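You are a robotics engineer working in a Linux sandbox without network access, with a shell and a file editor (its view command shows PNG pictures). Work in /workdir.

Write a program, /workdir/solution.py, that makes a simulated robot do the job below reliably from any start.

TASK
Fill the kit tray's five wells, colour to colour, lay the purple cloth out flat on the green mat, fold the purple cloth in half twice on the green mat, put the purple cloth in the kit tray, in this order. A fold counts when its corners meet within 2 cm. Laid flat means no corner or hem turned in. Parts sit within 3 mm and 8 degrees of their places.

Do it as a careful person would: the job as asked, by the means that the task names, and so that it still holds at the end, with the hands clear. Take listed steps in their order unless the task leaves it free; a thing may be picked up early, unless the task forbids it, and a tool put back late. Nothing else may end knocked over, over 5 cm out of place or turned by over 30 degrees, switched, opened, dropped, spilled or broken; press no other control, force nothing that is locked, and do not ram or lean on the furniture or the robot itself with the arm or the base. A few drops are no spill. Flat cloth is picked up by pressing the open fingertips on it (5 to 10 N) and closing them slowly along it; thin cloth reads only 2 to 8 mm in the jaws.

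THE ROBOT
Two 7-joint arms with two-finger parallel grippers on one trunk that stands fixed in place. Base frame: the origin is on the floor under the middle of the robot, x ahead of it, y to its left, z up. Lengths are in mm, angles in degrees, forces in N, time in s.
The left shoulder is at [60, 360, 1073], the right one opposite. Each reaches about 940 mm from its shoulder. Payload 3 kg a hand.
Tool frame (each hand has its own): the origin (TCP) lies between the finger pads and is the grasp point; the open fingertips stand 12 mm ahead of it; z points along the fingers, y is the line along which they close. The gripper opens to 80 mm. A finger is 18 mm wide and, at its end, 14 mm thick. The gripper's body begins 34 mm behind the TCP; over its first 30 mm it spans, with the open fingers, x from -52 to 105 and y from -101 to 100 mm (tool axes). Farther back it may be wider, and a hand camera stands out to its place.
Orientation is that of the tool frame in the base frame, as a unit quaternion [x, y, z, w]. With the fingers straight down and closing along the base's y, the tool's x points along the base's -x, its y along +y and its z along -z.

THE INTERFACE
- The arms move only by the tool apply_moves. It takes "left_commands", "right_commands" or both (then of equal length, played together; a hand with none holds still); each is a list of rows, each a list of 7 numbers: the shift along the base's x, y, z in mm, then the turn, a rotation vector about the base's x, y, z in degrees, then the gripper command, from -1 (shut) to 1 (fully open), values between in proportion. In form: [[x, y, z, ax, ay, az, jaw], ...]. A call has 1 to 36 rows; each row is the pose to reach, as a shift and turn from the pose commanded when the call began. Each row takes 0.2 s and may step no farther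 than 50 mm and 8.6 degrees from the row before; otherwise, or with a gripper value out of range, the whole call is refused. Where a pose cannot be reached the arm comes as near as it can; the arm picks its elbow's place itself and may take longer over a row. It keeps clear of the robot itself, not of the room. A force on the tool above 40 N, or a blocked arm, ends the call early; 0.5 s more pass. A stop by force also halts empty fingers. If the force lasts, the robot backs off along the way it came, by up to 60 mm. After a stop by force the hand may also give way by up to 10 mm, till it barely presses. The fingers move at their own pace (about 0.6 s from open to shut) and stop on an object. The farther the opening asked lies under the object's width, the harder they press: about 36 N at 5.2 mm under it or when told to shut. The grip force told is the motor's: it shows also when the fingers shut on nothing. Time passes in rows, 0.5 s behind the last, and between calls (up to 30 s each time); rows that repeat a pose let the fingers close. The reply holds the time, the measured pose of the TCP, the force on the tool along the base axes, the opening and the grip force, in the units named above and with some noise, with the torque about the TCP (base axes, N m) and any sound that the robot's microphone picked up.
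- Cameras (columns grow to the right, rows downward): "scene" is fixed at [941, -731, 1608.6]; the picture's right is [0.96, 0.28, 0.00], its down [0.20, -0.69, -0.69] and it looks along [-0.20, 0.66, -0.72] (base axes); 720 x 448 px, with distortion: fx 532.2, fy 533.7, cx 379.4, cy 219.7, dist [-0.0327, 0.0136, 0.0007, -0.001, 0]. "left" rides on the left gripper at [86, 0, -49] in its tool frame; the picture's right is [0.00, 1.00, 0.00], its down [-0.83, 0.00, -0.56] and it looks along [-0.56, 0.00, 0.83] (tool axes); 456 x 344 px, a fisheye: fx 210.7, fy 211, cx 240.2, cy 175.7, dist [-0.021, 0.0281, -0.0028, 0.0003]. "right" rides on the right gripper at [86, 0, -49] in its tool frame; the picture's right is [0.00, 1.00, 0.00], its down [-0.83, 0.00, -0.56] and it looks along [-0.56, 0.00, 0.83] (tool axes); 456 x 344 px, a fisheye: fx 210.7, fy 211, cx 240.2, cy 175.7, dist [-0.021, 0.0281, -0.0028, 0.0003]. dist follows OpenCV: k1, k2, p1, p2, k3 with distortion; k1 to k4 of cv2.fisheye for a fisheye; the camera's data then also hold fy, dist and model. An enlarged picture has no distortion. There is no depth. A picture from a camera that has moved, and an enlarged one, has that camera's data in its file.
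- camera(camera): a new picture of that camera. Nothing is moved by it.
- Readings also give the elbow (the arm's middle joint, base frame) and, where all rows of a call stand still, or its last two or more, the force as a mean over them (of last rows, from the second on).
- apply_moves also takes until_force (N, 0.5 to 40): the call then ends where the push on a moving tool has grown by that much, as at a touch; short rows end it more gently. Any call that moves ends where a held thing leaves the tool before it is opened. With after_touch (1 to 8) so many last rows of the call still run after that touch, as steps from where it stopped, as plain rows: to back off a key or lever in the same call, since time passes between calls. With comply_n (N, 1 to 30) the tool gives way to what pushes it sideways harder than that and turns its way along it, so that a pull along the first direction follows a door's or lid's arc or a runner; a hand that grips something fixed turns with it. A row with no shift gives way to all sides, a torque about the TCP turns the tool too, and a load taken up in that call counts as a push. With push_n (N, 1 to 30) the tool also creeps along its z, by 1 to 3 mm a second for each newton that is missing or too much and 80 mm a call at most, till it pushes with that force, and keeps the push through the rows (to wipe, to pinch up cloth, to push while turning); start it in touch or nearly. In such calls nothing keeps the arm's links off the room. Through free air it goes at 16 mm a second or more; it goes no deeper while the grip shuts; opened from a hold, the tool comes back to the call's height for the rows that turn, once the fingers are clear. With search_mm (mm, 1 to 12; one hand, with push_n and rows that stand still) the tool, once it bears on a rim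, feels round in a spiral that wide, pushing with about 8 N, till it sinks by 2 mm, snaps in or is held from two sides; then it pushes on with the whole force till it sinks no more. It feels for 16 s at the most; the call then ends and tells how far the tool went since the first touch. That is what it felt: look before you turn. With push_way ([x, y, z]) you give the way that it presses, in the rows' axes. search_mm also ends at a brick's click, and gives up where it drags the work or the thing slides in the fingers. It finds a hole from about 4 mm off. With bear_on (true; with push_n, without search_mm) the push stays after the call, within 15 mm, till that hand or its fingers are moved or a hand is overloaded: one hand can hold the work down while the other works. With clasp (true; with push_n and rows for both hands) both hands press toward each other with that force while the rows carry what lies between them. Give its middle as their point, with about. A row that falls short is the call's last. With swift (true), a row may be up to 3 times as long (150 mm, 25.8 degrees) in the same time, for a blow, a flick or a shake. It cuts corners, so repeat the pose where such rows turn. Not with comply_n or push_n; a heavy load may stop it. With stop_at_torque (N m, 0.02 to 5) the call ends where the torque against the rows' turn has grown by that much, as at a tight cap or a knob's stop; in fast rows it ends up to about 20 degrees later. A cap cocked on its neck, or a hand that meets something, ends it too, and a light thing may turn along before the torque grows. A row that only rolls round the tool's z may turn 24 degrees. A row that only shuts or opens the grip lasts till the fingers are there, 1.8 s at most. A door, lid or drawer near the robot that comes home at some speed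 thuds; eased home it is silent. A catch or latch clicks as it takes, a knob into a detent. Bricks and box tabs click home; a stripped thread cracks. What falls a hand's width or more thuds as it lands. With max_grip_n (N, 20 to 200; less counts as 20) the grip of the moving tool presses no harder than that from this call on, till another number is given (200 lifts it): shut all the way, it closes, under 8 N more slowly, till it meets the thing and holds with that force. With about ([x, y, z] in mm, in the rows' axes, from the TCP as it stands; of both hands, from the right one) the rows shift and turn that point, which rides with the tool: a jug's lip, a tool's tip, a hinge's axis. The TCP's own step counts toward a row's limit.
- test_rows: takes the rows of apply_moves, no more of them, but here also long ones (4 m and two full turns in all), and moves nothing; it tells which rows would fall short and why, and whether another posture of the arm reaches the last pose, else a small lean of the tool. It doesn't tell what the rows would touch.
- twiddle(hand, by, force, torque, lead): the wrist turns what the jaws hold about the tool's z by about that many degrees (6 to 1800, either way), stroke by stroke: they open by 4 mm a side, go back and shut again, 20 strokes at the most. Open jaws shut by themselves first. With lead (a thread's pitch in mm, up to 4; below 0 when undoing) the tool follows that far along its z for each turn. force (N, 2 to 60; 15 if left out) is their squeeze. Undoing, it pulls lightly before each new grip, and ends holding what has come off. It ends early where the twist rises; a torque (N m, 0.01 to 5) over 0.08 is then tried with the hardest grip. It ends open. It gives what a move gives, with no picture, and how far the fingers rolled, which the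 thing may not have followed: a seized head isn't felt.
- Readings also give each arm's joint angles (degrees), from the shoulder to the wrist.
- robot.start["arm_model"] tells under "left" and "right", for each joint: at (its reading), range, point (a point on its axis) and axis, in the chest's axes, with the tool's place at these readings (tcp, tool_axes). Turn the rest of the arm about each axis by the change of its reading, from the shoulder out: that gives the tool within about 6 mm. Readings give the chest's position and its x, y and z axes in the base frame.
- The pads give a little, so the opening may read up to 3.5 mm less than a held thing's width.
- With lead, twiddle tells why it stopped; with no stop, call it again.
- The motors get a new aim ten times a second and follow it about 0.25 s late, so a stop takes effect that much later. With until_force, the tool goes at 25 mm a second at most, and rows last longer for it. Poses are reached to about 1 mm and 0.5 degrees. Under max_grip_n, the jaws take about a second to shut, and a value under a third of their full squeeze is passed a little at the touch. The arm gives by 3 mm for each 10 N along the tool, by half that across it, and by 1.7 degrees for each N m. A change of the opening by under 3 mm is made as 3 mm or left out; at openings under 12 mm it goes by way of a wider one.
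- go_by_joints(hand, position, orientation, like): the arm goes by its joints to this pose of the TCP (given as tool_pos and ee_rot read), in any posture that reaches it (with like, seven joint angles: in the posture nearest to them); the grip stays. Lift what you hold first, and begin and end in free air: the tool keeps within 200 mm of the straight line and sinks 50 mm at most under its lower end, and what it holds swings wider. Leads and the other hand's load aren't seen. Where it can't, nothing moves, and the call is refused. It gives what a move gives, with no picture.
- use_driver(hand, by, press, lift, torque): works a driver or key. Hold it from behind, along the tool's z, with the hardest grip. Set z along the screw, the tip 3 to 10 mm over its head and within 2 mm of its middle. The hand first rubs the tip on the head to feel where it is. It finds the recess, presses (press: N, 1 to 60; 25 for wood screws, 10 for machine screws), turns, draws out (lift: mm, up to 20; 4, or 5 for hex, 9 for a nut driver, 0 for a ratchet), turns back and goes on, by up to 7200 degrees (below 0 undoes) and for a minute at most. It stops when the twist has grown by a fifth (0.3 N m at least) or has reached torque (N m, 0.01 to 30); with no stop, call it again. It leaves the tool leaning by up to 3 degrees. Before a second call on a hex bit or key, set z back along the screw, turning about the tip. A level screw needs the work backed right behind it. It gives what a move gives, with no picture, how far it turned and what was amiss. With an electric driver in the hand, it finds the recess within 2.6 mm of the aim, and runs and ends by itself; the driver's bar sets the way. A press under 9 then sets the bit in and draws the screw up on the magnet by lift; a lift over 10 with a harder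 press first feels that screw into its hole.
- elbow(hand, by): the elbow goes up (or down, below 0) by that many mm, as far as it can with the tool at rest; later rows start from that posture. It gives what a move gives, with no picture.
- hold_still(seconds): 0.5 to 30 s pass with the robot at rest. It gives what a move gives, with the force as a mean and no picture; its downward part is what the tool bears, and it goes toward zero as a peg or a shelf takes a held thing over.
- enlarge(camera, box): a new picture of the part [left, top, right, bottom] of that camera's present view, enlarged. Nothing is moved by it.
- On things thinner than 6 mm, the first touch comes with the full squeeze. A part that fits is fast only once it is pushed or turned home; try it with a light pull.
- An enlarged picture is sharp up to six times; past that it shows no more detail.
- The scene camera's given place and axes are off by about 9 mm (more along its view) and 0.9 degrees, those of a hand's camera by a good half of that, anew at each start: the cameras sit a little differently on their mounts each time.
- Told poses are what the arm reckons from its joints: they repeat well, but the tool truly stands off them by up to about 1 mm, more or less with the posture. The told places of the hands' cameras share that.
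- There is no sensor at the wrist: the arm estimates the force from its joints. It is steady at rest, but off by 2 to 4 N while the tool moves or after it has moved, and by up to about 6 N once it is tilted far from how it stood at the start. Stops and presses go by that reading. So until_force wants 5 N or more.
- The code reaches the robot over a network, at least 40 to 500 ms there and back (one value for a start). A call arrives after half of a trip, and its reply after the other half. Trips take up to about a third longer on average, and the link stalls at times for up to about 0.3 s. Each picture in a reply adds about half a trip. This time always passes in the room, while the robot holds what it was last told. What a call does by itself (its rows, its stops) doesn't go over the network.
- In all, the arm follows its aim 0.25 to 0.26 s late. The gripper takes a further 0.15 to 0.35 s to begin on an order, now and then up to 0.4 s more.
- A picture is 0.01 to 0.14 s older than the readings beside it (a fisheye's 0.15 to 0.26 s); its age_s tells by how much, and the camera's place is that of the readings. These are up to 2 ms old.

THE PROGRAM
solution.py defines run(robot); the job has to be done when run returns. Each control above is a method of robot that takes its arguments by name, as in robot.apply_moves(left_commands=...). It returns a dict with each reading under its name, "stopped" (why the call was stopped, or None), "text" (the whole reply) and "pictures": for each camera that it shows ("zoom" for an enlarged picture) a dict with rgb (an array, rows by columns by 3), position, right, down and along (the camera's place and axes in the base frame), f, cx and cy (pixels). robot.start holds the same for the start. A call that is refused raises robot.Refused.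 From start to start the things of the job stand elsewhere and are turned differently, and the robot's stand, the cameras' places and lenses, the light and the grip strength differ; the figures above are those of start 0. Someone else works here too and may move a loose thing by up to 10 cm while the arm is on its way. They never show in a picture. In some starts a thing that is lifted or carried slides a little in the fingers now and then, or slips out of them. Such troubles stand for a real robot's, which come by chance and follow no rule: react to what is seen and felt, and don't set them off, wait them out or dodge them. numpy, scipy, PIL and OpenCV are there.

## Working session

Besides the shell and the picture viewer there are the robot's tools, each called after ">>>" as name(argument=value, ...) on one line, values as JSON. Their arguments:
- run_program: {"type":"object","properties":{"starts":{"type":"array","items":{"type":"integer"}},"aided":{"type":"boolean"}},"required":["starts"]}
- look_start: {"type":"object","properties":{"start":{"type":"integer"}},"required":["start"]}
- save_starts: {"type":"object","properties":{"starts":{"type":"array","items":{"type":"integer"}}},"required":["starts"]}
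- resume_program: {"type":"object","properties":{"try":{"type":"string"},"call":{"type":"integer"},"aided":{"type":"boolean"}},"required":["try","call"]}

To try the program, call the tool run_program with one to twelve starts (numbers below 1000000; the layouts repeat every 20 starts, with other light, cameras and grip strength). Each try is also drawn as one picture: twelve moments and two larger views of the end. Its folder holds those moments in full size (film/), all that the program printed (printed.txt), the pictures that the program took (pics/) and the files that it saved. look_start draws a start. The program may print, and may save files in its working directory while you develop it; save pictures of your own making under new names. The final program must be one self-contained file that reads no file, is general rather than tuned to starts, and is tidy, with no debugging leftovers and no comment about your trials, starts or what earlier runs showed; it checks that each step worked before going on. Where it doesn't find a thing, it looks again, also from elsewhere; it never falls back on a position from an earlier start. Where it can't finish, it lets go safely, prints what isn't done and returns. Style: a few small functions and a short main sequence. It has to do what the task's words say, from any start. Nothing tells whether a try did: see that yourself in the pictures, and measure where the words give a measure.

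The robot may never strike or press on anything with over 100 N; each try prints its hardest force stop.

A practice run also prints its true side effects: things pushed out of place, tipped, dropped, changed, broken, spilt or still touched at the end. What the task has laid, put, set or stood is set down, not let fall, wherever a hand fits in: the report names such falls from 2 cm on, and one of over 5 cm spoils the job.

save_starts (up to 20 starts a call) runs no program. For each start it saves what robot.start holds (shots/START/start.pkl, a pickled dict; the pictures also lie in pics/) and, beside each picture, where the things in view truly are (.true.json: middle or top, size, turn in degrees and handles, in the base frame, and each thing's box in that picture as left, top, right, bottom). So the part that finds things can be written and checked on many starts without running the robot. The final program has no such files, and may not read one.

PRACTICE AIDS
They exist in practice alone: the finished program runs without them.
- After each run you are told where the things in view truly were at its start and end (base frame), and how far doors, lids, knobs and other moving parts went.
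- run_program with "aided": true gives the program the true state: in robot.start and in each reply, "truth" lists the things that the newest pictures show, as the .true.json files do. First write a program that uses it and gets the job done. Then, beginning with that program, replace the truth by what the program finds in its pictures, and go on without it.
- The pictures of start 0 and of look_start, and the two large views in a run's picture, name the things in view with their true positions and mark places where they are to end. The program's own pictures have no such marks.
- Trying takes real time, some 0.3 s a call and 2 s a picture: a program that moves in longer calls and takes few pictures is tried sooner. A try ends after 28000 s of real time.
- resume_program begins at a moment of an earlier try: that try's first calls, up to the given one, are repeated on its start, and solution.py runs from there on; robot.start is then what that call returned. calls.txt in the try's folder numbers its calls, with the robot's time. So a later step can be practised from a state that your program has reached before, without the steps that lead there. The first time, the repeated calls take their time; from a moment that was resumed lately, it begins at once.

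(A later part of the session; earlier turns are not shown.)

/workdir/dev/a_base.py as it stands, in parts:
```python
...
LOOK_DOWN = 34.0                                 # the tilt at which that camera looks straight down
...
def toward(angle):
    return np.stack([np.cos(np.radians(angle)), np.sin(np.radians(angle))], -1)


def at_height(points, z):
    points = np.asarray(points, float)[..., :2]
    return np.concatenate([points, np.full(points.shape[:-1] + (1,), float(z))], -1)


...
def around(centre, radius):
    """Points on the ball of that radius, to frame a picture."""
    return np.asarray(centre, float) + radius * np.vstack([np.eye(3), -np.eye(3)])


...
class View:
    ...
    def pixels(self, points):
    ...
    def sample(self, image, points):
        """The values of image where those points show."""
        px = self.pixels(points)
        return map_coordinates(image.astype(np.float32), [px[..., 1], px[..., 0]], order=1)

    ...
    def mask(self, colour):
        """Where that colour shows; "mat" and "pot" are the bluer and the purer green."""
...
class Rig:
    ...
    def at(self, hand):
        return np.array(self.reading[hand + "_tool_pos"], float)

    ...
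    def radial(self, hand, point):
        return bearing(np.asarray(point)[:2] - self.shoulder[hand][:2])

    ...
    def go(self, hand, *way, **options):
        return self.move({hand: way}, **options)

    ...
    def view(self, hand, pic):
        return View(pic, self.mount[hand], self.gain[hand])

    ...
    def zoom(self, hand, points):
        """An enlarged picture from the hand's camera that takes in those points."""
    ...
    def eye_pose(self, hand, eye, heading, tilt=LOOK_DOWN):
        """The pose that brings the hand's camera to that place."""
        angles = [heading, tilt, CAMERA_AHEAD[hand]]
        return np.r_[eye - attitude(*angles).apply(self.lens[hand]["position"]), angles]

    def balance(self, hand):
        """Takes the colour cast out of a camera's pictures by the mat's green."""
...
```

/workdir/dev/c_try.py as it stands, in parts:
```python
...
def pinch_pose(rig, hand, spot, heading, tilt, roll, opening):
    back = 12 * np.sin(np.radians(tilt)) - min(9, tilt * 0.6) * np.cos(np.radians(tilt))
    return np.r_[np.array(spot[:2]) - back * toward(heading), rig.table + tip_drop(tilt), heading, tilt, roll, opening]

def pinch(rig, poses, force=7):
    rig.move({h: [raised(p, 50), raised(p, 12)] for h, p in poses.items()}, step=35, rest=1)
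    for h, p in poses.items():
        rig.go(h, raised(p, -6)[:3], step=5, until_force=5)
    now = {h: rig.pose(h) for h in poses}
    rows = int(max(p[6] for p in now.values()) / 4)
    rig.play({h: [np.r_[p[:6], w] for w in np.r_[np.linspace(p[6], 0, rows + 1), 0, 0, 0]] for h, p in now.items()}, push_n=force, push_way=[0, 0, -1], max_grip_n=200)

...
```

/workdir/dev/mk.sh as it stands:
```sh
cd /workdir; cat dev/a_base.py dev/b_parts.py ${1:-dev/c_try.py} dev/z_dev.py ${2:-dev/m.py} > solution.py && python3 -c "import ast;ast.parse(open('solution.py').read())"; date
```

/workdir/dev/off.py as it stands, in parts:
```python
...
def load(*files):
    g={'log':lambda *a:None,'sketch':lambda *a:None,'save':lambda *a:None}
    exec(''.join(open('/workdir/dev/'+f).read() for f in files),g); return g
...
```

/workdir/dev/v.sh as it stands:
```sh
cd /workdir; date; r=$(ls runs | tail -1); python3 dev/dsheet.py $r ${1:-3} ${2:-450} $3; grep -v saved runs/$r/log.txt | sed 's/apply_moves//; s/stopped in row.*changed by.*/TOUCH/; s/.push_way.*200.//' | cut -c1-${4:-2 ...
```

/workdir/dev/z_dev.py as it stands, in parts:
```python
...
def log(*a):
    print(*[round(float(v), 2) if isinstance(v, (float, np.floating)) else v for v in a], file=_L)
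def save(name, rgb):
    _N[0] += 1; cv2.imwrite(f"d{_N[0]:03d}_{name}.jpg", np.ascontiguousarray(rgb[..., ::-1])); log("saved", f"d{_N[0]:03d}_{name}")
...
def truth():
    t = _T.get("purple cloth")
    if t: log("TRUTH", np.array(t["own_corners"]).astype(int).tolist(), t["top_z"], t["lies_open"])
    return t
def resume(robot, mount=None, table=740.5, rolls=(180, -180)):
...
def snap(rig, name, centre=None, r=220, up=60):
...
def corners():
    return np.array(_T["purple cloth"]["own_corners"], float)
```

```bash
cd /workdir && cat dev/b_parts.py
```

```text
# ---------------------------------------------------------------- the tray

# A part is a solid of revolution. Its coloured pieces and its dark top are convex lists of (height, radius).
# It is gripped at the height grip with the hand leaning by tilt, and goes in after the parts named in after.
Part = namedtuple("Part", "colour side ring grip tilt after pieces top")
PARTS = [
    Part("green", -14, 20.35, 40, 36, (), [[(0, 17.7), (31, 18.1), (44.5, 18.1), (46, 16.5)]], []),
    Part("orange", 75, 23.25, 46, 40, (), [[(0, 20), (25, 21), (48, 16), (59, 6)]], [(59, 5.6), (88, 2)]),
    Part("blue", 29, 17.3, 65, 36, ("green", "orange"),
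         [[(0, 14.7), (28, 15.1), (68, 15.1), (74, 9.3)], [(74, 9.3), (100, 9.3)]], []),
    Part("red", -85, 10.35, 46, 30, (), [[(0, 7.9), (50, 8)]], [(50.5, 7.3), (64, 7.3), (66, 5)]),
    Part("yellow", -53, 13.35, 70, 32, ("green", "red"), [[(0, 10.9), (50, 10.9), (55, 9)]],
         [(55, 8.5), (76, 12), (83, 9)]),
]
FLOOR, RING, WALL = 4.0, 21.0, 26.0  # heights in the tray over the table


class Tray(namedtuple("Tray", "middle yaw")):
    """Its x runs from the cloth's compartment to the row of wells."""

    def place(self, x, y):
        return self.middle + np.multiply.outer(x, toward(self.yaw)) + np.multiply.outer(y, toward(self.yaw + 90))

    def well(self, part):
        return self.place(95.75, part.side)

    def walls(self):
        x, y = np.linspace(-128, 128, 33), np.linspace(-104, 104, 27)
        return np.vstack([self.place(x, 0 * x + s * 104) for s in (-1, 1)]
                         + [self.place(0 * y + s * 128, y) for s in (-1, 1)])


def search_tray(view, z, low, high, grain=1.5):
    """Slides and turns the pattern of five coloured rings over that part of the table."""
    grid = np.stack(np.meshgrid(np.arange(low[0], high[0], grain), np.arange(low[1], high[1], grain)), -1)
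    r = np.hypot(*np.mgrid[-20:21, -20:21]) * grain
    fits = []
    for part in PARTS:
        ring, beside = abs(r - part.ring) < 1.6, abs(abs(r - part.ring) - 5.5) < 1.0
        found = view.sample(view.mask(part.colour), at_height(grid, z))
        fit = cv2.filter2D(found, -1, np.float32(ring / ring.sum() - beside / beside.sum()))
        fits.append(cv2.dilate(np.maximum(fit, 0), np.ones((2, 2))))
    best = (0.0, None)
    for yaw in np.arange(-180.0, 180.0, 2.0):
        shifts = [np.c_[np.eye(2), -part.side * toward(yaw + 90) / grain] for part in PARTS]
        score = sum(cv2.warpAffine(fit, shift, fit.shape[::-1]) for fit, shift in zip(fits, shifts))
        if score.max() > max(best[0], 1.0):
            row = grid[np.unravel_index(score.argmax(), score.shape)]
            best = (score.max(), Tray(row - 95.75 * toward(yaw), yaw))
    return best[1]


def ring_centre(view, part, guess, z):
    """The middle of a well's ring near guess, or None where no whole ring shows."""
    rgb, centre = view.colours(), np.array(guess, float)
    chroma = (rgb.max(2) - rgb.min(2)) * cv2.dilate(view.mask(part.colour), np.ones((5, 5)))
    spokes = toward(np.arange(0, 360, 7.5))
    for span in (7.0, 4.0, 3.0):
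        radii = part.ring + np.linspace(-span, span, 41)
        weight = view.sample(chroma, at_height(centre + spokes[:, None] * radii[:, None], z))
        weight = np.maximum(weight - 0.5 * weight.max(1, keepdims=True), 0)
        seen = weight.max(1) > 0.015
        if seen.sum() < 30:
            return None
        ridge = centre + spokes[seen] * (weight[seen] @ radii / weight[seen].sum(1))[:, None]
        fit = least_squares(lambda p: dist(ridge, p[:2]) - p[2], [*centre, part.ring], loss="cauchy", f_scale=0.3)
        centre = fit.x[:2]
    return centre if np.sum(abs(fit.fun) < 0.4) > 28 and abs(fit.x[2] / part.ring - 1) < 0.15 else None


def frame_wells(rig, hand, tray):
    return rig.zoom(hand, at_height(tray.place(np.array([60, 60, 130, 130]), np.array([-110, 110] * 2)),
                                    rig.table + RING))


def find_tray(rig):
    """Looks for the tray from one place after another."""
    for eye in ([720, -160], [680, 40], [740, -380], [560, -160]):
        rig.go("right", rig.eye_pose("right", np.r_[eye, rig.table + 340], rig.radial("right", eye)), rest=1)
        rig.balance("right")
        low, high = np.add(eye, [-200, -260]), np.add(eye, [300, 260])
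        view = rig.zoom("right", at_height([low, high], rig.table))
        tray = search_tray(view, rig.table + RING, low, high)
        if tray:
            return tray
    raise Trouble("the kit tray was not found")


def calibrate(rig, hand, tray, poses):
    """Fits the camera's mount, the table's height and the tray's place to views of the rings from those poses."""
    shots = []
    for pose in poses:
        rig.go(hand, pose, rest=1)
        view, z = frame_wells(rig, hand, tray), rig.table + RING
        near = search_tray(view, z, tray.place(95.75, 0) - 130, tray.place(95.75, 0) + 130)
        rings = [(part, ring_centre(view, part, near.well(part), z)) for part in PARTS] if near else []
        rings = [(part, centre) for part, centre in rings if centre is not None]
        if len(rings) >= 4:
            shots.append((view.pic, [part for part, _ in rings], view.pixels(at_height([c for _, c in rings], z))))

    def misses(p):
        model = Tray(p[7:9], p[9])
        gaps = [View(pic, p[:6], 1).on_plane(px, p[6] + RING)[:, :2] - [model.well(part) for part in parts]
                for pic, parts, px in shots]
        return np.r_[np.concatenate(gaps).ravel() / 0.3, p[:3] / 4, p[3:6] / 0.5]

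    if len(shots) < 3:
        return None
    fit = least_squares(misses, np.r_[np.zeros(6), rig.table, tray.middle, tray.yaw])
    log("calib", hand, fit.x, np.abs(fit.fun[:-6]).max() * .3, len(shots))
    if np.abs(fit.fun[:-6]).max() > 5:
        return None
    rig.mount[hand], rig.table = fit.x[:6], fit.x[6]
    return Tray(fit.x[7:9], fit.x[9])


def measure_tray(rig):
    for _ in range(3):
        tray = find_tray(rig)
        row = at_height(tray.place(95.75, 0), rig.table)
        out = rig.radial("right", row)
        poses = [rig.eye_pose("right", row + np.r_[-back * toward(out + turn), height], out + turn, tilt)
                 for back, height, turn, tilt in ((70, 310, 0, 55), (45, 250, 40, 28), (25, 230, 0, 22),
                                                  (55, 230, -35, 44))]
        tray = calibrate(rig, "right", tray, poses)
        if tray:
            return tray
    raise Trouble("the tray's wells could not be measured")


# ---------------------------------------------------------------- seeing the parts

Stance = namedtuple("Stance", "foot axis")
STANDING, LYING, HELD = (20, 20, 0.2, 0.1, 0.1, 0.1), (20, 20, 0.2, 0.1, 0.1, 30), (3, 3, 0.1, 3, 3, 0.1)


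def skin(profile, stance, count=32):
    """Points on the circles of a profile."""
    side = unit(np.cross(stance.axis, [0.31, 0.57, 0.76]))
    spokes = toward(np.arange(count) * 360 / count) @ [side, np.cross(stance.axis, side)]
    return np.vstack([stance.foot + height * stance.axis + radius * spokes for height, radius in profile])


def whole_profile(part):
    return np.array(sum(part.pieces, []) + part.top, float)


def outside(view, profile, stance, px):
    """By how many pixels px lie outside the outline of a convex piece."""
    points = view.pixels(skin(profile, stance))
    hull = points[cv2.convexHull(np.float32(points), returnPoints=False)[:, 0]]
    normals = unit((np.roll(hull, -1, 0) - hull) @ [[0, -1], [1, 0]] + 1e-9)
    return (px @ normals.T - (hull * normals).sum(1)).max(1)


def outside_colour(view, part, stance, px):
    gap = np.min([outside(view, piece, stance, px) for piece in part.pieces], axis=0)
    hides = part.top and (view.origin - stance.foot) @ stance.axis > part.top[0][0]
    return np.maximum(gap, -outside(view, part.top, stance, px)) if hides else gap


def part_mask(view, part):
    return cv2.morphologyEx(view.mask("pot" if part.colour == "green" else part.colour), cv2.MORPH_OPEN,
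                            np.ones((3, 3)))


def fit_part(view, part, blob, guess, slack):
    """Fits a part's outline to a patch of its colour. slack: how far it may shift (mm) and turn (degrees)."""
    inner = 1.0 if slack is HELD else 0.5  # the table's glare eats into the patch: an inner rim counts for less
    px, slack = rim_of(blob), np.array(slack, float)
    px = px[np.all((px > 1) & (px < view.size - 2), axis=1)]
    px = px[::max(1, len(px) // 200)]
    pivot = guess.foot + part.grip * guess.axis
    grain = (pivot - view.origin) @ view.axes[:, 2] / view.K[0, 0]

    def stance(p):
        axis = Rotation.from_rotvec(p[3:] * slack[3:], degrees=True).apply(guess.axis)
        return Stance(pivot + p[:3] * slack[:3] - part.grip * axis, axis)

    def misses(p, scale):
        gap = (outside_colour(view, part, stance(p), px) + 0.5) * grain / scale
        return np.r_[np.where(gap > 0, 1, -inner) * np.sqrt(np.log1p(gap ** 2)), p]

    p = np.zeros(6)
    for scale in (4.0, 1.5, max(0.4, grain)):
        p = least_squares(misses, p, args=(scale,), max_nfev=15).x
    return stance(p)


def agreement(view, part, patches, stance):
    """How well one of the patches fills the outline of a part with that stance, from 0 to 1."""
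    box = view.pixels(skin(whole_profile(part), stance))
    low, high = np.clip([box.min(0), box.max(0) + 1], 0, view.size).astype(int)
    px = np.mgrid[low[0]:high[0], low[1]:high[1]].reshape(2, -1).T
    px = px[outside_colour(view, part, stance, px) < 0.5]
    shared = [int(patch[px[:, 1], px[:, 0]].sum()) for patch in patches]
    return max([both / (len(px) + int(patch.sum()) - both) for both, patch in zip(shared, patches)], default=0)


def likely_stances(view, part, patches, table):
    """How the part could stand or lie on the table to give one of these patches."""
    length, radius = np.max(sum(part.pieces, []), axis=0)
    for patch in patches:
        px = np.argwhere(patch)[:, ::-1]
        spots = view.on_plane(px, table + radius)
        if radius < 2 * dist(spots, spots.mean(0)).max() < 4 * length:
            foot = at_height(view.on_plane(px.mean(0), table + 0.6 * length)[0], table)
            yield fit_part(view, part, patch, Stance(foot, UP), STANDING)
            axis = np.linalg.svd(spots - spots.mean(0), full_matrices=False)[2][0]
            for way in (axis, -axis):
                yield fit_part(view, part, patch, Stance(spots.mean(0) - way * length / 2, way), LYING)


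def survey(rig, parts):
    """Where the loose parts are: a stance counts once it fits the pictures from two places."""
    seen, guesses, found = {p.colour: [] for p in parts}, {p.colour: [] for p in parts}, {}
    for eye, target in (([790, -110], [610, -160]), ([730, -330], [610, -170]), ([700, 60], [620, -120]),
                        ([600, -200], [770, -160]), ([620, 0], [770, -100]), ([560, -420], [720, -400]),
                        ([700, -560], [720, -380]), ([600, 60], [720, 120])):
        eye, target = np.r_[eye, rig.table + 270], np.r_[target, rig.table]
        heading = rig.radial("right", eye)
        lean = np.degrees(np.arctan2((target - eye)[:2] @ toward(heading), 270))
        rig.go("right", rig.eye_pose("right", eye, heading, np.clip(LOOK_DOWN + lean + 12, 8, 55)), rest=1)
        view = rig.zoom("right", [around(target + [0, y, 0], 100) for y in (-130, 0, 130)])
        for part in (part for part in parts if part.colour not in found):
            patches = blobs(part_mask(view, part))[:5]
            seen[part.colour].append((view, patches))
            guesses[part.colour] += likely_stances(view, part, patches, rig.table)
            scores = [sorted([0] + [agreement(v, part, ps, guess) for v, ps in seen[part.colour]])[-2:]
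                      for guess in guesses[part.colour]]
            best = max(zip(scores, guesses[part.colour]), key=lambda pair: np.prod(pair[0]), default=None)
            if len(seen[part.colour]) > 1: log("survey", part.colour, best)
            if best and best[0][0] > 0.45 and best[0][1] > 0.6:
                found[part.colour] = best[1]
        if len(found) == len(parts):
            break
    return found


def refit(rig, part, guess, slack):
    """A close look at a part that is thought to have that stance."""
    view = rig.zoom("right", [around(guess.foot + h * guess.axis, r + 12) for h, r in whole_profile(part)])
    wanted = np.zeros(view.size[::-1], np.uint8)
    cv2.fillConvexPoly(wanted, cv2.convexHull(np.int32(view.pixels(skin(whole_profile(part), guess)))), 1)
    blob = max(blobs(part_mask(view, part)), key=lambda b: np.sum(b & wanted), default=None)
    if blob is None or not np.any(blob & wanted):
        return guess, 0.0
    stance = fit_part(view, part, blob, guess, slack)
    log("refit", part.colour, stance.foot - guess.foot, stance.axis, agreement(view, part, [blob], stance)); sketch(view, part, stance, blob)
    return stance, agreement(view, part, [blob], stance)


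# ---------------------------------------------------------------- moving the parts

def home(rig, tray, part):
    return Stance(at_height(tray.well(part), rig.table + FLOOR), UP)


def solid_points(part, stance):
    heights, radii = whole_profile(part).T
    steps = np.linspace(0, heights[-1], 12)
    return skin(list(zip(steps, np.interp(steps, heights, radii))) + [(heights[-1], 0)], stance, 12)


def obstacles(rig, tray, stances, without):
    solids = [solid_points(part, stances[part.colour]) for part in PARTS
              if part.colour in stances and part is not without]
    return np.vstack(solids + [at_height(tray.walls(), rig.table + WALL)])


def clearance(pose, points):
    """The least gap between the hand at that pose and those points."""
    local = attitude(*pose[3:6]).inv().apply(points - pose[:3])
    local[:, 1] = abs(local[:, 1])
    gap = pose[6] / 2
    boxes = np.array([[[-9, gap, -10], [9, gap + 14, 12]], [[-11, gap, -34], [11, gap + 28, -10]],
                      [[-52, -1, -160], [105, 101, -34]]])
    over = np.maximum(boxes[:, :1] - local, local - boxes[:, 1:])
    return np.min(dist(np.maximum(over, 0), 0) + np.minimum(over.max(-1), 0))


def grips(rig, point, tilt, opening, points):
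    """Poses at that point with their clearance from the points, the best first."""
    out = rig.radial("right", point)
    poses = [np.r_[point, out + turn, tilt, CAMERA_AHEAD["right"], opening] for turn in range(-130, 51, 5)]
    poses = [pose for pose in poses if rig.spare_reach("right", pose) > 6]
    gaps = [min(clearance(raised(pose, rise), points) for rise in (0, 15, 30, 50)) for pose in poses]
    return sorted(zip(poses, gaps), key=lambda found: 0.03 * abs(found[0][3] - out) - min(found[1], 12))


def grip_width(part):
    heights, radii = whole_profile(part).T
    return 2 * np.interp(np.linspace(part.grip - 12, part.grip + 6, 7), heights, radii).max()


def plan_move(rig, tray, stances, part):
    """The poses to take a standing part and to put it in its well, and the clearance where it is taken."""
    points, width = obstacles(rig, tray, stances, part), grip_width(part)
    puts = grips(rig, home(rig, tray, part).foot + part.grip * UP, part.tilt, width + 9, points)
    for take, gap in grips(rig, stances[part.colour].foot + part.grip * UP, part.tilt, width + 16, points)[:12]:
        for put, _ in puts[:5:2]:
            if rig.can_reach("right", raised(take, 100), take, raised(take, 100), raised(put, 60), put):
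                return gap, part, take, put
    return -np.inf, part, None, None


def carry_rise(part, take, put, points):
    """The least lift at which the hand and the part pass over everything on the way."""
    for rise in range(40, 130, 10):
        poses = np.linspace(raised(take, rise), np.r_[put[:2], take[2] + rise, put[3:]], 25)[:-5]
        under = [points[dist(points[:, :2], pose[:2]) < part.ring + 10, 2].max(initial=0) for pose in poses]
        if max(under) < take[2] - part.grip + rise - 14 and min(clearance(pose, points) for pose in poses) > 10:
            break
    return rise


def pick(rig, part, stance, pose):
    """Grips a standing part; tells whether it is in the fingers."""
    if rig.go("right", np.r_[pose[:2] + 35 * toward(pose[3]), rig.table + 150, pose[3:6], 80], rest=1):
        return False
    seen, quality = refit(rig, part, stance, STANDING)
    if quality < 0.4 or dist(seen.foot, stance.foot) > 6:
        return False
    point = at_height(seen.foot, rig.table + part.grip)
    if not (rig.go("right", np.r_[at_height(point, rig.table + 135), pose[3:]], point + 25 * UP, step=35)
            or rig.go("right", point, step=12)):
        rig.jaws(["right"], 0, rows=7, max_grip_n=25)
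        if abs(rig.width("right") - grip_width(part)) < 7:
            return True
    rig.jaws(["right"], pose[6])
    rig.go("right", at_height(rig.at("right"), rig.table + 160), step=30)
    return False


def let_go(rig):
    rig.jaws(["right"], rig.width("right") + 9)
    back = rig.at("right") + np.r_[-30 * toward(rig.angles["right"][0]), 50]
    rig.go("right", back, at_height(back, rig.table + 170), step=25)


def insert(rig, tray, part):
    """Sets the held part into its well, by the seen places of its foot and of the ring; tells whether it sat down."""
    z, well, drop = rig.table + RING, tray.well(part), part.grip
    for _ in range(6):
        rig.go("right", at_height(well - 65 * toward(tray.yaw), z + 25 + drop), rest=1)
        if rig.width("right") < 5:
            return False
        held, quality = refit(rig, part, Stance(rig.at("right") - drop * UP, UP), HELD)
        heading, tilt, _ = rig.angles["right"]
        lean = np.degrees(np.arcsin(held.axis[:2] @ toward(heading)))
        if abs(lean) > 4:
            rig.go("right", np.r_[rig.at("right"), heading, tilt + lean])
            continue
        foot = held.foot - rig.at("right")
        ring = ring_centre(rig.zoom("right", around(at_height(well, z), 40)), part, well, z)
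        log("ring", ring, well, "foot", foot, held.axis)
        if quality < 0.5 or ring is None:
            return False
        rig.go("right", at_height(ring, z + 25) - foot, at_height(ring, z + 18) - foot, step=25, rest=1)
        rig.go("right", at_height(ring, rig.table + FLOOR - 6) - foot, step=5, until_force=7)
        depth = z - (rig.at("right") + foot)[2]
        log("depth", depth)
        if depth > 6:
            let_go(rig)
            return True
        drop += max(0.0, -1 - depth)  # it stands on the rim, which shows how far it hangs from the fingers
        rig.go("right", rig.at("right") + 25 * UP, step=15)
    return False


def put_back(rig, take):
    if rig.width("right") > 5:
        rig.go("right", at_height(rig.at("right"), take[2] + 120), np.r_[raised(take, 120)[:6], 0], raised(take, 25)[:3])
        rig.go("right", raised(take, -5)[:3], step=5, until_force=6)
    let_go(rig)


def fill_wells(rig):
    tray = measure_tray(rig)
    seated = {}
    for _ in range(8):
        todo = [part for part in PARTS if part.colour not in seated]
        if not todo:
            return tray
        stances = {**survey(rig, todo), **seated}
        plans = [(-np.inf, None, None, None)]
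        for part in todo:
            if part.colour in stances and stances[part.colour].axis[2] < 0.9:
                raise Trouble(f"{part.colour} lies")
            if part.colour in stances and all(c in seated for c in part.after) and plans[-1][0] < 4:
                plans.append(plan_move(rig, tray, stances, part))
        gap, part, take, put = max(plans, key=lambda plan: plan[0])
        log("plan", part and part.colour, take, gap, put)
        if part and pick(rig, part, stances[part.colour], take):
            take = rig.pose("right")
            rise = carry_rise(part, take, put, obstacles(rig, tray, stances, part))
            log("rise", rise)
            rig.go("right", raised(take, rise), np.r_[put[:2] - 65 * toward(tray.yaw), take[2] + rise, put[3:6]], step=30)
            if insert(rig, tray, part):
                seated[part.colour] = home(rig, tray, part)
            else:
                put_back(rig, take)
    raise Trouble("the wells are not all filled")
```

```bash
cd /workdir && cat dev/c_try.py dev/z_dev.py dev/m.py dev/m_parts.py
```

```text
def tip_drop(tilt):
    return 12.5 * np.cos(np.radians(tilt)) + 9 * abs(np.sin(np.radians(tilt)))

def pinch_pose(rig, hand, spot, heading, tilt, roll, opening):
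    back = 12 * np.sin(np.radians(tilt)) - min(9, tilt * 0.6) * np.cos(np.radians(tilt))
    return np.r_[np.array(spot[:2]) - back * toward(heading), rig.table + tip_drop(tilt), heading, tilt, roll, opening]

def pinch(rig, poses, force=7):
    rig.move({h: [raised(p, 50), raised(p, 12)] for h, p in poses.items()}, step=35, rest=1)
    for h, p in poses.items():
        rig.go(h, raised(p, -6)[:3], step=5, until_force=5)
    now = {h: rig.pose(h) for h in poses}
    rows = int(max(p[6] for p in now.values()) / 4)
    rig.play({h: [np.r_[p[:6], w] for w in np.r_[np.linspace(p[6], 0, rows + 1), 0, 0, 0]] for h, p in now.items()}, push_n=force, push_way=[0, 0, -1], max_grip_n=200)

def corner_dir(rig, hand, c, v=None):
    v = v or rig.zoom(hand, around(c, 60))
    a = np.arange(0, 360, 2.0)
    m = v.sample(v.mask("purple"), at_height(c[:2] + 25 * toward(a), rig.table + 1)) > 0.5
    return bearing(toward(a[m]).sum(0))

def corner_pose(rig, hand, c, d, inside=28, opening=36, least=10, roll=None):
    spot = np.array(c[:2]) + inside * toward(d)
    out = rig.radial(hand, spot)
    heading = out + (d - out + 90) % 180 - 90
    for tilt in range(least, 50, 3):
        p = pinch_pose(rig, hand, spot, heading, tilt, CAMERA_AHEAD[hand] if roll is None else roll, opening)
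        if rig.spare_reach(hand, p) > 12: break
    log("corner_pose", hand, c, d, p)
    return p

def pair(centre, way, span, z, la, ra):
    "poses of both hands: way is the bearing from the left to the right hand"
    d = toward(way) * span / 2
    return {"left": np.r_[np.array(centre) - d, z, la], "right": np.r_[np.array(centre) + d, z, ra]}

def both(rig, steps, **kw):
    return rig.move({h: [s[h] for s in steps] for h in HANDS}, **kw)

# ---- dev only
import time, pickle
np.set_printoptions(precision=2, suppress=True, linewidth=220)
_L = open("log.txt", "w", buffering=1); _N = [0]; _T = {}
def log(*a):
    print(*[round(float(v), 2) if isinstance(v, (float, np.floating)) else v for v in a], file=_L)
def save(name, rgb):
    _N[0] += 1; cv2.imwrite(f"d{_N[0]:03d}_{name}.jpg", np.ascontiguousarray(rgb[..., ::-1])); log("saved", f"d{_N[0]:03d}_{name}")
def sketch(view, part, stance, blob):
    im = np.array(view.pic["rgb"]).copy()
    for p in rim_of(blob).astype(int): im[p[1], p[0]] = (255, 0, 255)
    for pr in part.pieces + ([part.top] if part.top else []):
        cv2.polylines(im, [cv2.convexHull(np.int32(view.pixels(skin(pr, stance)) * 16))], True, (255, 255, 255), 1, cv2.LINE_AA, 4)
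    save(part.colour, im)
class Spy:
    def __init__(s, robot): s.r = robot; s.start = robot.start; s.Refused = robot.Refused; s.n = 0
    def __getattr__(s, name):
        def call(**kw):
            t = time.time(); r = getattr(s.r, name)(**kw); s.n += 1
            for th in r.get("truth", []) or []: _T[th["name"] + ("_top" if "top" in th else "")] = th
            if "t" in r:
                hs = [h for h in HANDS if h + "_commands" in kw] or HANDS
                extra = [k for k in r if k not in s.start and "joints allow" not in k and "mean force" not in k and k != "truth"]
                log(f"#{s.n} t={r['t']} ({time.time()-t:.0f}s) {name}", {k: v for k, v in kw.items() if "commands" not in k} or "",
                    *[f"{h[0]}:{r[h+'_tool_pos']} F{r[h+'_force']} w{r[h+'_width']} g{r[h+'_finger_force']} q{[int(v) for v in r[h+'_joint angles']]}" for h in hs], (r["stopped"] or "")[:90], {k: r[k] for k in extra} or "")
            elif name == "test_rows":
                if "every row" not in r["text"]: log(f"#{s.n}", r["text"][:200])
            return r
        return call
def truth():
    t = _T.get("purple cloth")
    if t: log("TRUTH", np.array(t["own_corners"]).astype(int).tolist(), t["top_z"], t["lies_open"])
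    return t
def resume(robot, mount=None, table=740.5, rolls=(180, -180)):
    spy = Spy(robot)
    st = dict(robot.start)
    pics = {h: spy.camera(camera=h)["pictures"][h] for h in HANDS}
    st.update(pictures=pics, arm_model={"left": {"point": [[60, 360, 0]]}, "right": {"point": [[60, -360, 0]]}})
    if "left_tool_pos" not in st: st.update(spy.hold_still(seconds=0.5)); st["pictures"] = pics
    st.setdefault("chest position", [0.2, 0.1, 1072.9])
    spy.start = st
    rig = Rig(spy)
    for h, roll in zip(HANDS, rolls):
        rig.angles[h] = rig.read_angles(h, np.array([0., 20, roll]))
    for h, m in (mount or {}).items(): rig.mount[h] = np.array(m, float)
    rig.table = table
    log("resumed", {h: rig.pose(h) for h in HANDS})
    return rig
_SC = {}
def snap(rig, name, centre=None, r=220, up=60):
    "scene-camera enlargement around a place"
    if "pic" not in _SC: _SC["pic"] = rig.robot.camera(camera="scene")["pictures"]["scene"]
    v = View(_SC["pic"], np.zeros(6), 1)
    if centre is None: centre = np.mean(_T["purple cloth"]["own_corners"], 0)
    pts = np.array([[centre[0] + a * r, centre[1] + b * r, 740 + c] for a in (-1, 1) for b in (-1, 1) for c in (0, up)])
    px = v.pixels(pts); lo = np.clip(px.min(0), 0, v.size - 30); hi = np.clip(px.max(0), lo + 30, v.size)
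    rep = rig.robot.enlarge(camera="scene", box=[int(x) for x in (*lo, *hi)])
    save(name, np.array(rep["pictures"]["zoom"]["rgb"])); return truth()
def hsnap(rig, hand, name, centre=None, r=60):
    v = rig.look(hand) if centre is None else rig.zoom(hand, around(centre, r))
    save(name, np.array(v.pic["rgb"])); return v
def corners():
    return np.array(_T["purple cloth"]["own_corners"], float)
def run(robot):
    rig = resume(robot, {"right": [-0.85, 3.86, -9.58, -0.41, -0.13, -0.04]})
    rig.go("right", [850, -350, 900, 0, 34, -180, 60], rest=1)
    snap(rig, "s0", [760, -330])
    c = corners()[2]
    p = corner_pose(rig, "right", c, corner_dir(rig, "right", c), least=15)
    pinch(rig, {"right": p})
    rig.go("right", rig.at("right") + [0, 0, 30], [900, -300, 830, 10, 35], [860, -220, 900, 25, 30], step=25, rest=1)
    snap(rig, "swing", [760, -250], 220, 150)
    rig.go("right", [790, -120, 880, 45, 25], [730, -60, 820, 65, 15], [700, -45, 765, 75, 10], step=25, rest=1)
    snap(rig, "swing", [760, -250], 220, 150)
    rig.jaws(["right"], 30)
    rig.go("right", rig.at("right") + [0, 0, 70], [660, -220, 1000, 10, 34, -180, 80], rest=1)
    v = hsnap(rig, "right", "over", [740, -220, 740], 220)
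    snap(rig, "end", [760, -250], 220, 50)
def run(robot):
    rig = Rig(Spy(robot))
    rig.move({"right": [[590,-200,1030,10,34,-180,80]], "left": [[500,380,1060,0,34,180,80]]})
    try: tray = fill_wells(rig)
    except Trouble as e: print(e); return
    rig.go("right", [700,-130,930,15,50,-180], rest=1)
    frame_wells(rig, "right", tray)
    rig.go("right", [650,-250,1000,10,34,-180,80], rest=1)
```

View /workdir/start0/pics/000_scene.png

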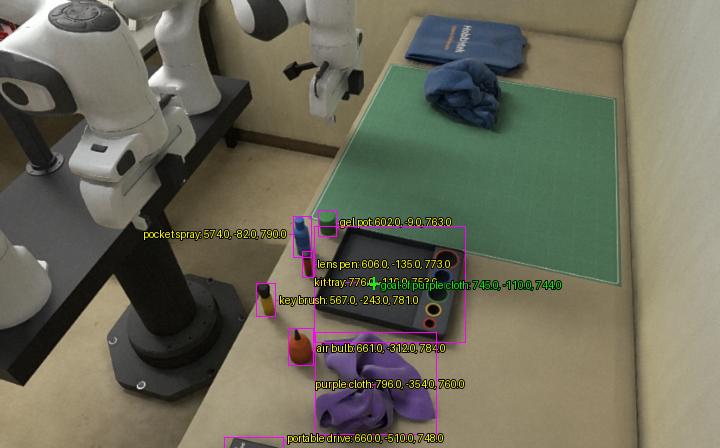

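```bash
cd /workdir && ls runs/017_start0 runs/008_start0 | head -80; cat dev/dsheet.py; python3 - <<'E'
import json
d=json.load(open('shots/0/pics/000_scene.true.json')) if False else None
import glob
print(glob.glob('shots/0/**',recursive=True))
E
```

```text
runs/008_start0:
calls.txt
d001_green.jpg
d002_green.jpg
d003_orange.jpg
d004_orange.jpg
d005_blue.jpg
d006_blue.jpg
d007_red.jpg
d008_red.jpg
d009_yellow.jpg
d010_yellow.jpg
film
film.png
log.txt
pics
printed.txt
solution.py

runs/017_start0:
calls.txt
d001_s0.jpg
d002_swing.jpg
d003_swing.jpg
d004_over.jpg
d005_end.jpg
film
film.png
log.txt
pics
printed.txt
solution.py
import sys,glob,cv2,numpy as np,os
run,cols,h=sys.argv[1],int(sys.argv[2]),int(sys.argv[3])
fs=sorted(glob.glob(f'runs/{run}*/d[0-9]*.jpg'))
if len(sys.argv)>4:
    s=sys.argv[4]
    if ':' in s: a,b=map(int,s.split(':')); fs=[f for f in fs if a<=int(os.path.basename(f)[1:4])<=b]
    elif s[0].isdigit(): fs=[f for f in fs if int(os.path.basename(f)[1:4]) in map(int,s.split(','))]
    else: fs=[f for f in fs if any(k in os.path.basename(f) for k in s.split(','))]
ims=[]
for f in fs:
    im=cv2.imread(f); k=h/max(im.shape[:2]); im=cv2.resize(im,None,fx=k,fy=k,interpolation=cv2.INTER_AREA)
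    im=(255*(im/255.)**0.8).astype(np.uint8)
    c=np.zeros((h,h,3),np.uint8); c[:min(h,im.shape[0]),:min(h,im.shape[1])]=im[:h,:h]
    cv2.putText(c,f.split('start')[1].split('/')[0]+' '+os.path.basename(f)[:-4],(3,12),0,0.42,(0,255,255),1); ims.append(c)
while len(ims)%cols: ims.append(np.zeros_like(ims[0]))
cv2.imwrite('dev/s.png',np.vstack([np.hstack(ims[i:i+cols]) for i in range(0,len(ims),cols)]))
print(len(fs))
['shots/0/', 'shots/0/start.pkl', 'shots/0/pics', 'shots/0/pics/000_scene.png', 'shots/0/pics/000_left.json', 'shots/0/pics/000_left.png', 'shots/0/pics/000_scene.json', 'shots/0/pics/000_scene.true.json', 'shots/0/pics/000_right.true.json', 'shots/0/pics/000_right.png', 'shots/0/pics/000_left.true.json', 'shots/0/pics/000_right.json']
```

```bash
cd /workdir && sh dev/v.sh 3 450; cat shots/0/pics/000_scene.true.json | python3 -c "
import json,sys
d=json.load(sys.stdin)
for t in d if isinstance(d,list) else d.get('things',d): print(t)"
```

```text
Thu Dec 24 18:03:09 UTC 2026
5
resumed {'left': array([ 499.9 ,  380.3 , 1059.8 ,   -0.  ,   33.92,  180.  ,   80.  ]), 'right': array([ 649.5 , -249.7 , 1000.2 ,    9.44,   34.05, -180.88,   79.8 ])}
#3 t=203.2 (3s)   r:[850.2, -350.5, 899.3] F[-0.2, -0.4, 1.6] w59.8 g0.1 q[-40, 60, 51, 86, -78, 31, -135]  
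TRUTH [[742, -428, 742], [810, -381, 741], [921, -359, 741], [690, -273, 741]] 803.0 0.31
corner_pose right [ 921. -359.  741.] 160.0 [ 898.54 -350.83  755.4   -20.     21.   -180.     36.  ]
#7 t=206.1 (3s)   r:[897.8, -351.0, 768.2] F[0.8, -1.6, 1.9] w35.8 g0.0 q[-19, 81, 44, 49, -67, 48, -133]  
#8 t=207.8 (4s)  {'until_force': 5} r:[899.5, -351.0, 756.7] F[-0.9, -0.7, 2.9] w35.8 g0.0 q[-18, 83, 44, 46, -67, 47, -134] TOUCH
#9 t=211.2 (13s)  {'push_n': 7,  r:[899.6, -350.5, 756.4] F[0.7, 0.0, 8.1] w2.6 g23.7 q[-18, 83, 44, 46, -67, 47, -134]  
#10 t=214.8 (15s)   r:[859.1, -219.8, 896.2] F[2.5, 1.1, 0.5] w2.5 g23.1 q[-31, 68, 58, 77, -67, 37, -166]  
TRUTH [[776, -430, 745], [814, -375, 741], [884, -209, 884], [687, -258, 741]] 891.0 0.3
#12 t=218.5 (16s)   r:[700.3, -45.5, 765.3] F[0.4, -1.0, 0.8] w2.5 g22.7 q[-19, 75, 59, 85, -66, 52, -200]  
TRUTH [[817, -360, 741], [805, -253, 741], [707, -24, 744], [687, -216, 741]] 804.0 0.34
#14 t=220.1 (5s)   r:[700.2, -45.5, 765.3] F[0.2, -0.1, -0.4] w30.5 g0.1 q[-20, 75, 59, 85, -66, 52, -200]  
#15 t=224.1 (5s)   r:[660.1, -220.5, 999.7] F[1.2, -0.1, -0.5] w80.0 g0.0 q[-61, 30, 74, 126, -75, 24, -123]  
TRUTH [[817, -360, 741], [805, -253, 741], [703, -25, 745], [687, -216, 741]] 804.0 0.35
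{'name': 'air bulb', 'centre': [661.0, -312.0, 784.0], 'size': [42.0, 42.0, 88.0], 'yaw': -93.0, 'tilt': 0, 'foot_top_z': [740.0, 828.0], 'box': [288, 328, 313, 365]}
{'name': 'pocket spray', 'centre': [574.0, -82.0, 790.0], 'size': [30.0, 30.0, 100.0], 'yaw': -85.0, 'tilt': 0, 'foot_top_z': [740.0, 840.0], 'box': [293, 216, 311, 257]}
{'name': 'gel pot', 'centre': [602.0, -9.0, 763.0], 'size': [37.0, 37.0, 46.0], 'yaw': -107.0, 'tilt': 0, 'foot_top_z': [740.0, 786.0], 'box': [318, 210, 336, 236]}
{'name': 'key brush', 'centre': [567.0, -243.0, 781.0], 'size': [24.0, 24.0, 83.0], 'yaw': -90.0, 'tilt': 0, 'foot_top_z': [740.0, 823.0], 'box': [256, 283, 275, 316]}
{'name': 'lens pen', 'centre': [606.0, -135.0, 773.0], 'size': [16.0, 16.0, 66.0], 'yaw': -105.0, 'tilt': 0, 'foot_top_z': [740.0, 806.0], 'box': [302, 251, 313, 277]}
{'name': 'purple cloth', 'centre': [796.0, -354.0, 760.0], 'corners': [[742.0, -428.0, 742.0], [921.0, -359.0, 741.0], [795.0, -243.0, 742.0], [690.0, -273.0, 741.0]], 'top_z': 803.0, 'own_corners': [[742.0, -428.0, 742.0], [810.0, -381.0, 741.0], [921.0, -359.0, 741.0], [690.0, -273.0, 741.0]], 'lies_open': 0.31, 'box': [315, 332, 436, 434]}
{'name': 'green mat', 'top': [885.0, 360.0, 740.0], 'size': [700.0, 680.0], 'yaw': -90.0}
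{'name': 'kit tray', 'top': [745.0, -110.0, 744.0], 'size': [204.0, 190.0], 'yaw': -90.0}
{'name': 'kit tray', 'centre': [776.0, -110.0, 753.0], 'size': [210.0, 258.0, 26.0], 'yaw': -90.0, 'tilt': 0, 'foot_top_z': [740.0, 766.0], 'box': [314, 226, 465, 342]}
{'name': 'portable drive', 'centre': [660.0, -510.0, 748.0], 'size': [54.0, 84.0, 17.0], 'yaw': -86.0, 'tilt': 0, 'foot_top_z': [740.0, 757.0], 'box': [224, 437, 283, 461]}
```

View /workdir/dev/s.png

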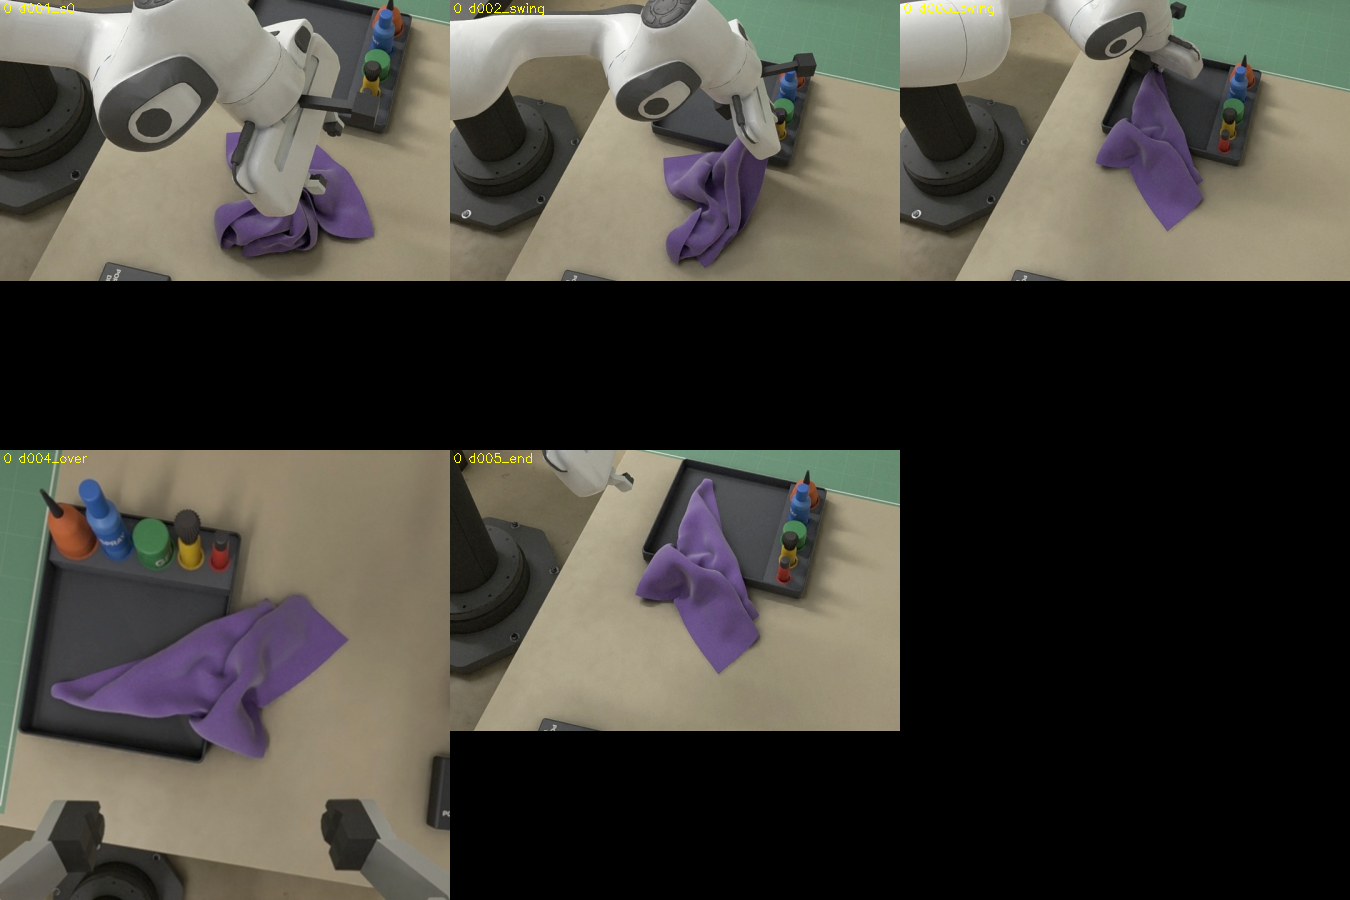

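```bash
cd /workdir && cat >> dev/z_dev.py <<'E'
def osave(rig, view, name, centre, r=220, marks=(), lines=()):
    "top-down picture, x up and y to the left, 50 mm ticks"
    g = 2 * r / 600
    xs, ys = centre[0] + r - np.arange(600) * g, centre[1] + r - np.arange(600) * g
    pts = at_height(np.stack(np.meshgrid(xs, ys, indexing="ij"), -1), rig.table + 1)
    px = view.pixels(pts).astype(np.float32)
    im = cv2.remap(np.array(view.pic["rgb"]), px[..., 0], px[..., 1], cv2.INTER_LINEAR)
    to = lambda p: (int((centre[1] + r - p[1]) / g), int((centre[0] + r - p[0]) / g))
    for x in range(400, 1300, 50):
        for y in range(-700, 800, 50):
            cv2.circle(im, to((x, y)), 1, (255, 255, 255), -1)
            if x % 100 == 0 and y % 100 == 0: cv2.putText(im, f"{x},{y}", to((x, y)), 0, 0.33, (255, 255, 255), 1)
    if "purple cloth" in _T:
        for i, c in enumerate(_T["purple cloth"]["own_corners"]):
            cv2.circle(im, to(c), 4, (255, 255, 0), 1); cv2.putText(im, f"c{i}", to(c), 0, 0.5, (255, 255, 0), 1)
    for m in marks: cv2.drawMarker(im, to(m), (255, 0, 0), cv2.MARKER_CROSS, 10, 1)
    for l in lines: cv2.polylines(im, [np.int32([to(p) for p in l])], False, (0, 255, 255), 1)
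    save(name, im)
def over(rig, hand, name, centre, r=220, height=330, back=60):
    out = rig.radial(hand, centre)
    eye = np.r_[np.array(centre[:2]) - back * toward(out), rig.table + height]
    rig.go(hand, np.r_[rig.eye_pose(hand, eye, out, LOOK_DOWN + 18), 80], rest=1)
    v = rig.zoom(hand, around(at_height(centre, rig.table), r)); truth()
    osave(rig, v, name, centre, r); return v
E
cat > dev/m.py <<'E'
def run(robot):
    rig = resume(robot, {"right": [-0.85, 3.86, -9.58, -0.41, -0.13, -0.04]})
    v = over(rig, "right", "start", [790, -330], 170)
    rig.balance("right")
    c = corners()[2]
    v = rig.zoom("right", around([850, -320, 741], 130))
    a = np.arange(60, 200, 1.0)
    m = v.sample(v.mask("purple"), at_height(c[:2] + 115 * toward(a), rig.table + 1)) > 0.5
    hem = a[m][0]; log("hem", hem)
    spot = c[:2] + 115 * toward(hem) + 24 * toward(hem + 90)
    p = pinch_pose(rig, "right", spot, hem - 180, 8, -180, 36)
    osave(rig, v, "plan", [850, -320], 130, [spot])
    pinch(rig, {"right": p})
    rig.go("right", rig.at("right") + [0, 0, 30], [800, -320, 950, -20, 20], [720, -300, 1180, 0, 40], step=35, rest=1)
    rig.go("right", [660, 100, 1180, 35, 40], step=35, rest=5)
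    snap(rig, "hang", [660, 100], 200, 450)
    rig.go("right", [790, 100, 1100, 30, 40], step=35, rest=5)
    rig.go("right", [740, 100, 1040, 30, 35], [650, 100, 930, 30, 25], step=25, rest=2)
    snap(rig, "half", [700, 150], 220, 200)
    rig.go("right", [560, 100, 800, 30, 15], step=25, rest=2)
    snap(rig, "low", [700, 150], 220, 100)
    over(rig, "left", "laid", [740, 130], 220, 400, 0)
E
sh dev/mk.sh
```

```text
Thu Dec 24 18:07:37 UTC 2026
```

>>> resume_program(try="008_start0", call=130, aided=true)

```text
start 0: the program ran to its end; ended at 234 s after 20 calls; force stops 0; side effects: none; picture: runs/018_start0/film.png
truly, at the start (base frame, mm): air bulb middle [661.0, -312.0, 784.0], turned -93.0 degrees; pocket spray middle [574.0, -82.0, 790.0], turned -85.0 degrees; gel pot middle [602.0, -9.0, 763.0], turned -107.0 degrees; key brush middle [567.0, -243.0, 781.0], turned -90.0 degrees; lens pen middle [606.0, -135.0, 773.0], turned -105.0 degrees; purple cloth middle [796.0, -354.0, 760.0], its own corners [[742.0, -428.0, 742.0], [810.0, -381.0, 741.0], [921.0, -359.0, 741.0], [690.0, -273.0, 741.0]], 31% lying open; green mat top [885.0, 360.0, 740.0], turned -90.0 degrees; kit tray top [745.0, -110.0, 744.0], turned -90.0 degrees; kit tray middle [776.0, -110.0, 753.0], turned -90.0 degrees; portable drive middle [660.0, -510.0, 748.0], turned -86.0 degrees
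truly, at the end (base frame, mm): air bulb middle [871.0, -35.0, 788.0], turned -46.0 degrees; pocket spray middle [871.0, -82.0, 794.0], turned -65.0 degrees; gel pot middle [872.0, -123.0, 767.0], turned -28.0 degrees; key brush middle [871.0, -164.0, 785.0], turned -50.0 degrees; lens pen middle [871.0, -196.0, 777.0], turned -117.0 degrees; purple cloth middle [796.0, -352.0, 758.0], its own corners [[742.0, -428.0, 743.0], [810.0, -381.0, 741.0], [926.0, -349.0, 741.0], [687.0, -271.0, 741.0]], 32% lying open; green mat top [885.0, 360.0, 740.0], turned -90.0 degrees; kit tray top [745.0, -110.0, 744.0], turned -90.0 degrees; kit tray middle [776.0, -110.0, 753.0], turned -90.0 degrees
truly, parts that move: flat mailing box left front ear turns from 90 (shut) to 0 (open) degrees: -0 at the start, -0 to -0 on the way, -0 at the end; flat mailing box left side turns from 90 (shut) to 0 (open) degrees: 0 at the start, 0 to 0 on the way, 0 at the end; flat mailing box left back ear turns from 90 (shut) to 0 (open) degrees: 0 at the start, 0 to 0 on the way, 0 at the end; flat mailing box left lid wing turns from 90 (shut) to 0 (open) degrees: 0 at the start, 0 to 0 on the way, 0 at the end; flat mailing box back wall turns from 90 (shut) to 0 (open) degrees: -0 at the start, -0 to -0 on the way, -0 at the end
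```

```bash
cd /workdir && sh dev/v.sh 3 500 1:99 150
```

```text
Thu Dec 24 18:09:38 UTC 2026
6
resumed {'left': array([ 499.9 ,  380.3 , 1059.8 ,   -0.  ,   33.92,  180.  ,   80.  ]), 'right': array([ 649.5 , -249.7 , 1000.2 ,    9.44,   34.05, 
#3 t=202.8 (2s)   r:[715.1, -333.7, 972.8] F[0.8, 0.8, 2.5] w79.8 g0.0 q[-62, 38, 63, 117, -126, 19, -83]  
TRUTH [[742, -428, 742], [810, -381, 741], [921, -359, 741], [690, -273, 741]] 803.0 0.31
hem 130.0
#7 t=207.4 (8s)   r:[830.1, -288.0, 765.5] F[-0.5, -0.9, 0.4] w35.8 g0.0 q[-22, 77, 52, 62, -66, 62, -98]  
#8 t=209.1 (8s)  {'until_force': 5} r:[831.1, -288.6, 755.4] F[0.8, -0.6, 1.2] w35.8 g0.1 q[-21, 78, 51, 60, -66, 63, -98] TOUCH
#9 t=213.3 (18s)  {'push_n': 7,  r:[831.6, -288.6, 755.2] F[0.9, 0.4, 6.8] w0.0 g28.2 q[-21, 78, 50, 60, -66, 62, -98]  
#10 t=217.3 (8s)   r:[718.9, -300.2, 1175.5] F[1.0, 0.0, 1.4] w0.0 g28.1 q[-76, 37, 95, 112, -67, 44, -134]  
#11 t=221.7 (6s)   r:[660.3, 100.2, 1180.1] F[2.2, 0.6, -1.2] w0.0 g27.7 q[-20, 44, 79, 90, -66, 47, -143]  
TRUTH [[742, -428, 743], [810, -381, 741], [926, -349, 741], [687, -271, 741]] 799.0 0.32
#14 t=224.9 (4s)   r:[790.1, 99.5, 1099.6] F[2.4, -0.4, -0.5] w0.0 g28.0 q[-2, 60, 65, 63, -71, 47, -151]  
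#15 t=228.1 (4s)   r:[649.7, 100.1, 930.1] F[1.7, -0.5, -0.7] w0.0 g27.6 q[-10, 57, 62, 93, -75, 46, -133]  
TRUTH [[742, -428, 743], [810, -381, 741], [926, -349, 741], [687, -271, 741]] 799.0 0.32
#17 t=231.1 (3s)   r:[560.4, 99.8, 800.2] F[-0.4, -0.5, 0.3] w0.0 g27.7 q[-6, 61, 55, 101, -78, 45, -123]  
TRUTH [[742, -428, 743], [810, -381, 741], [926, -349, 741], [687, -271, 741]] 799.0 0.32
#19 t=234.0 (3s)   l:[726.7, 134.4, 1043.1] F[-2.2, -0.2, -1.9] w80.0 g0.0 q[24, 19, -12, 119, -36, -12, -144]  
TRUTH [[742, -428, 743], [810, -381, 741], [926, -349, 741], [687, -271, 741]] 799.0 0.32
```

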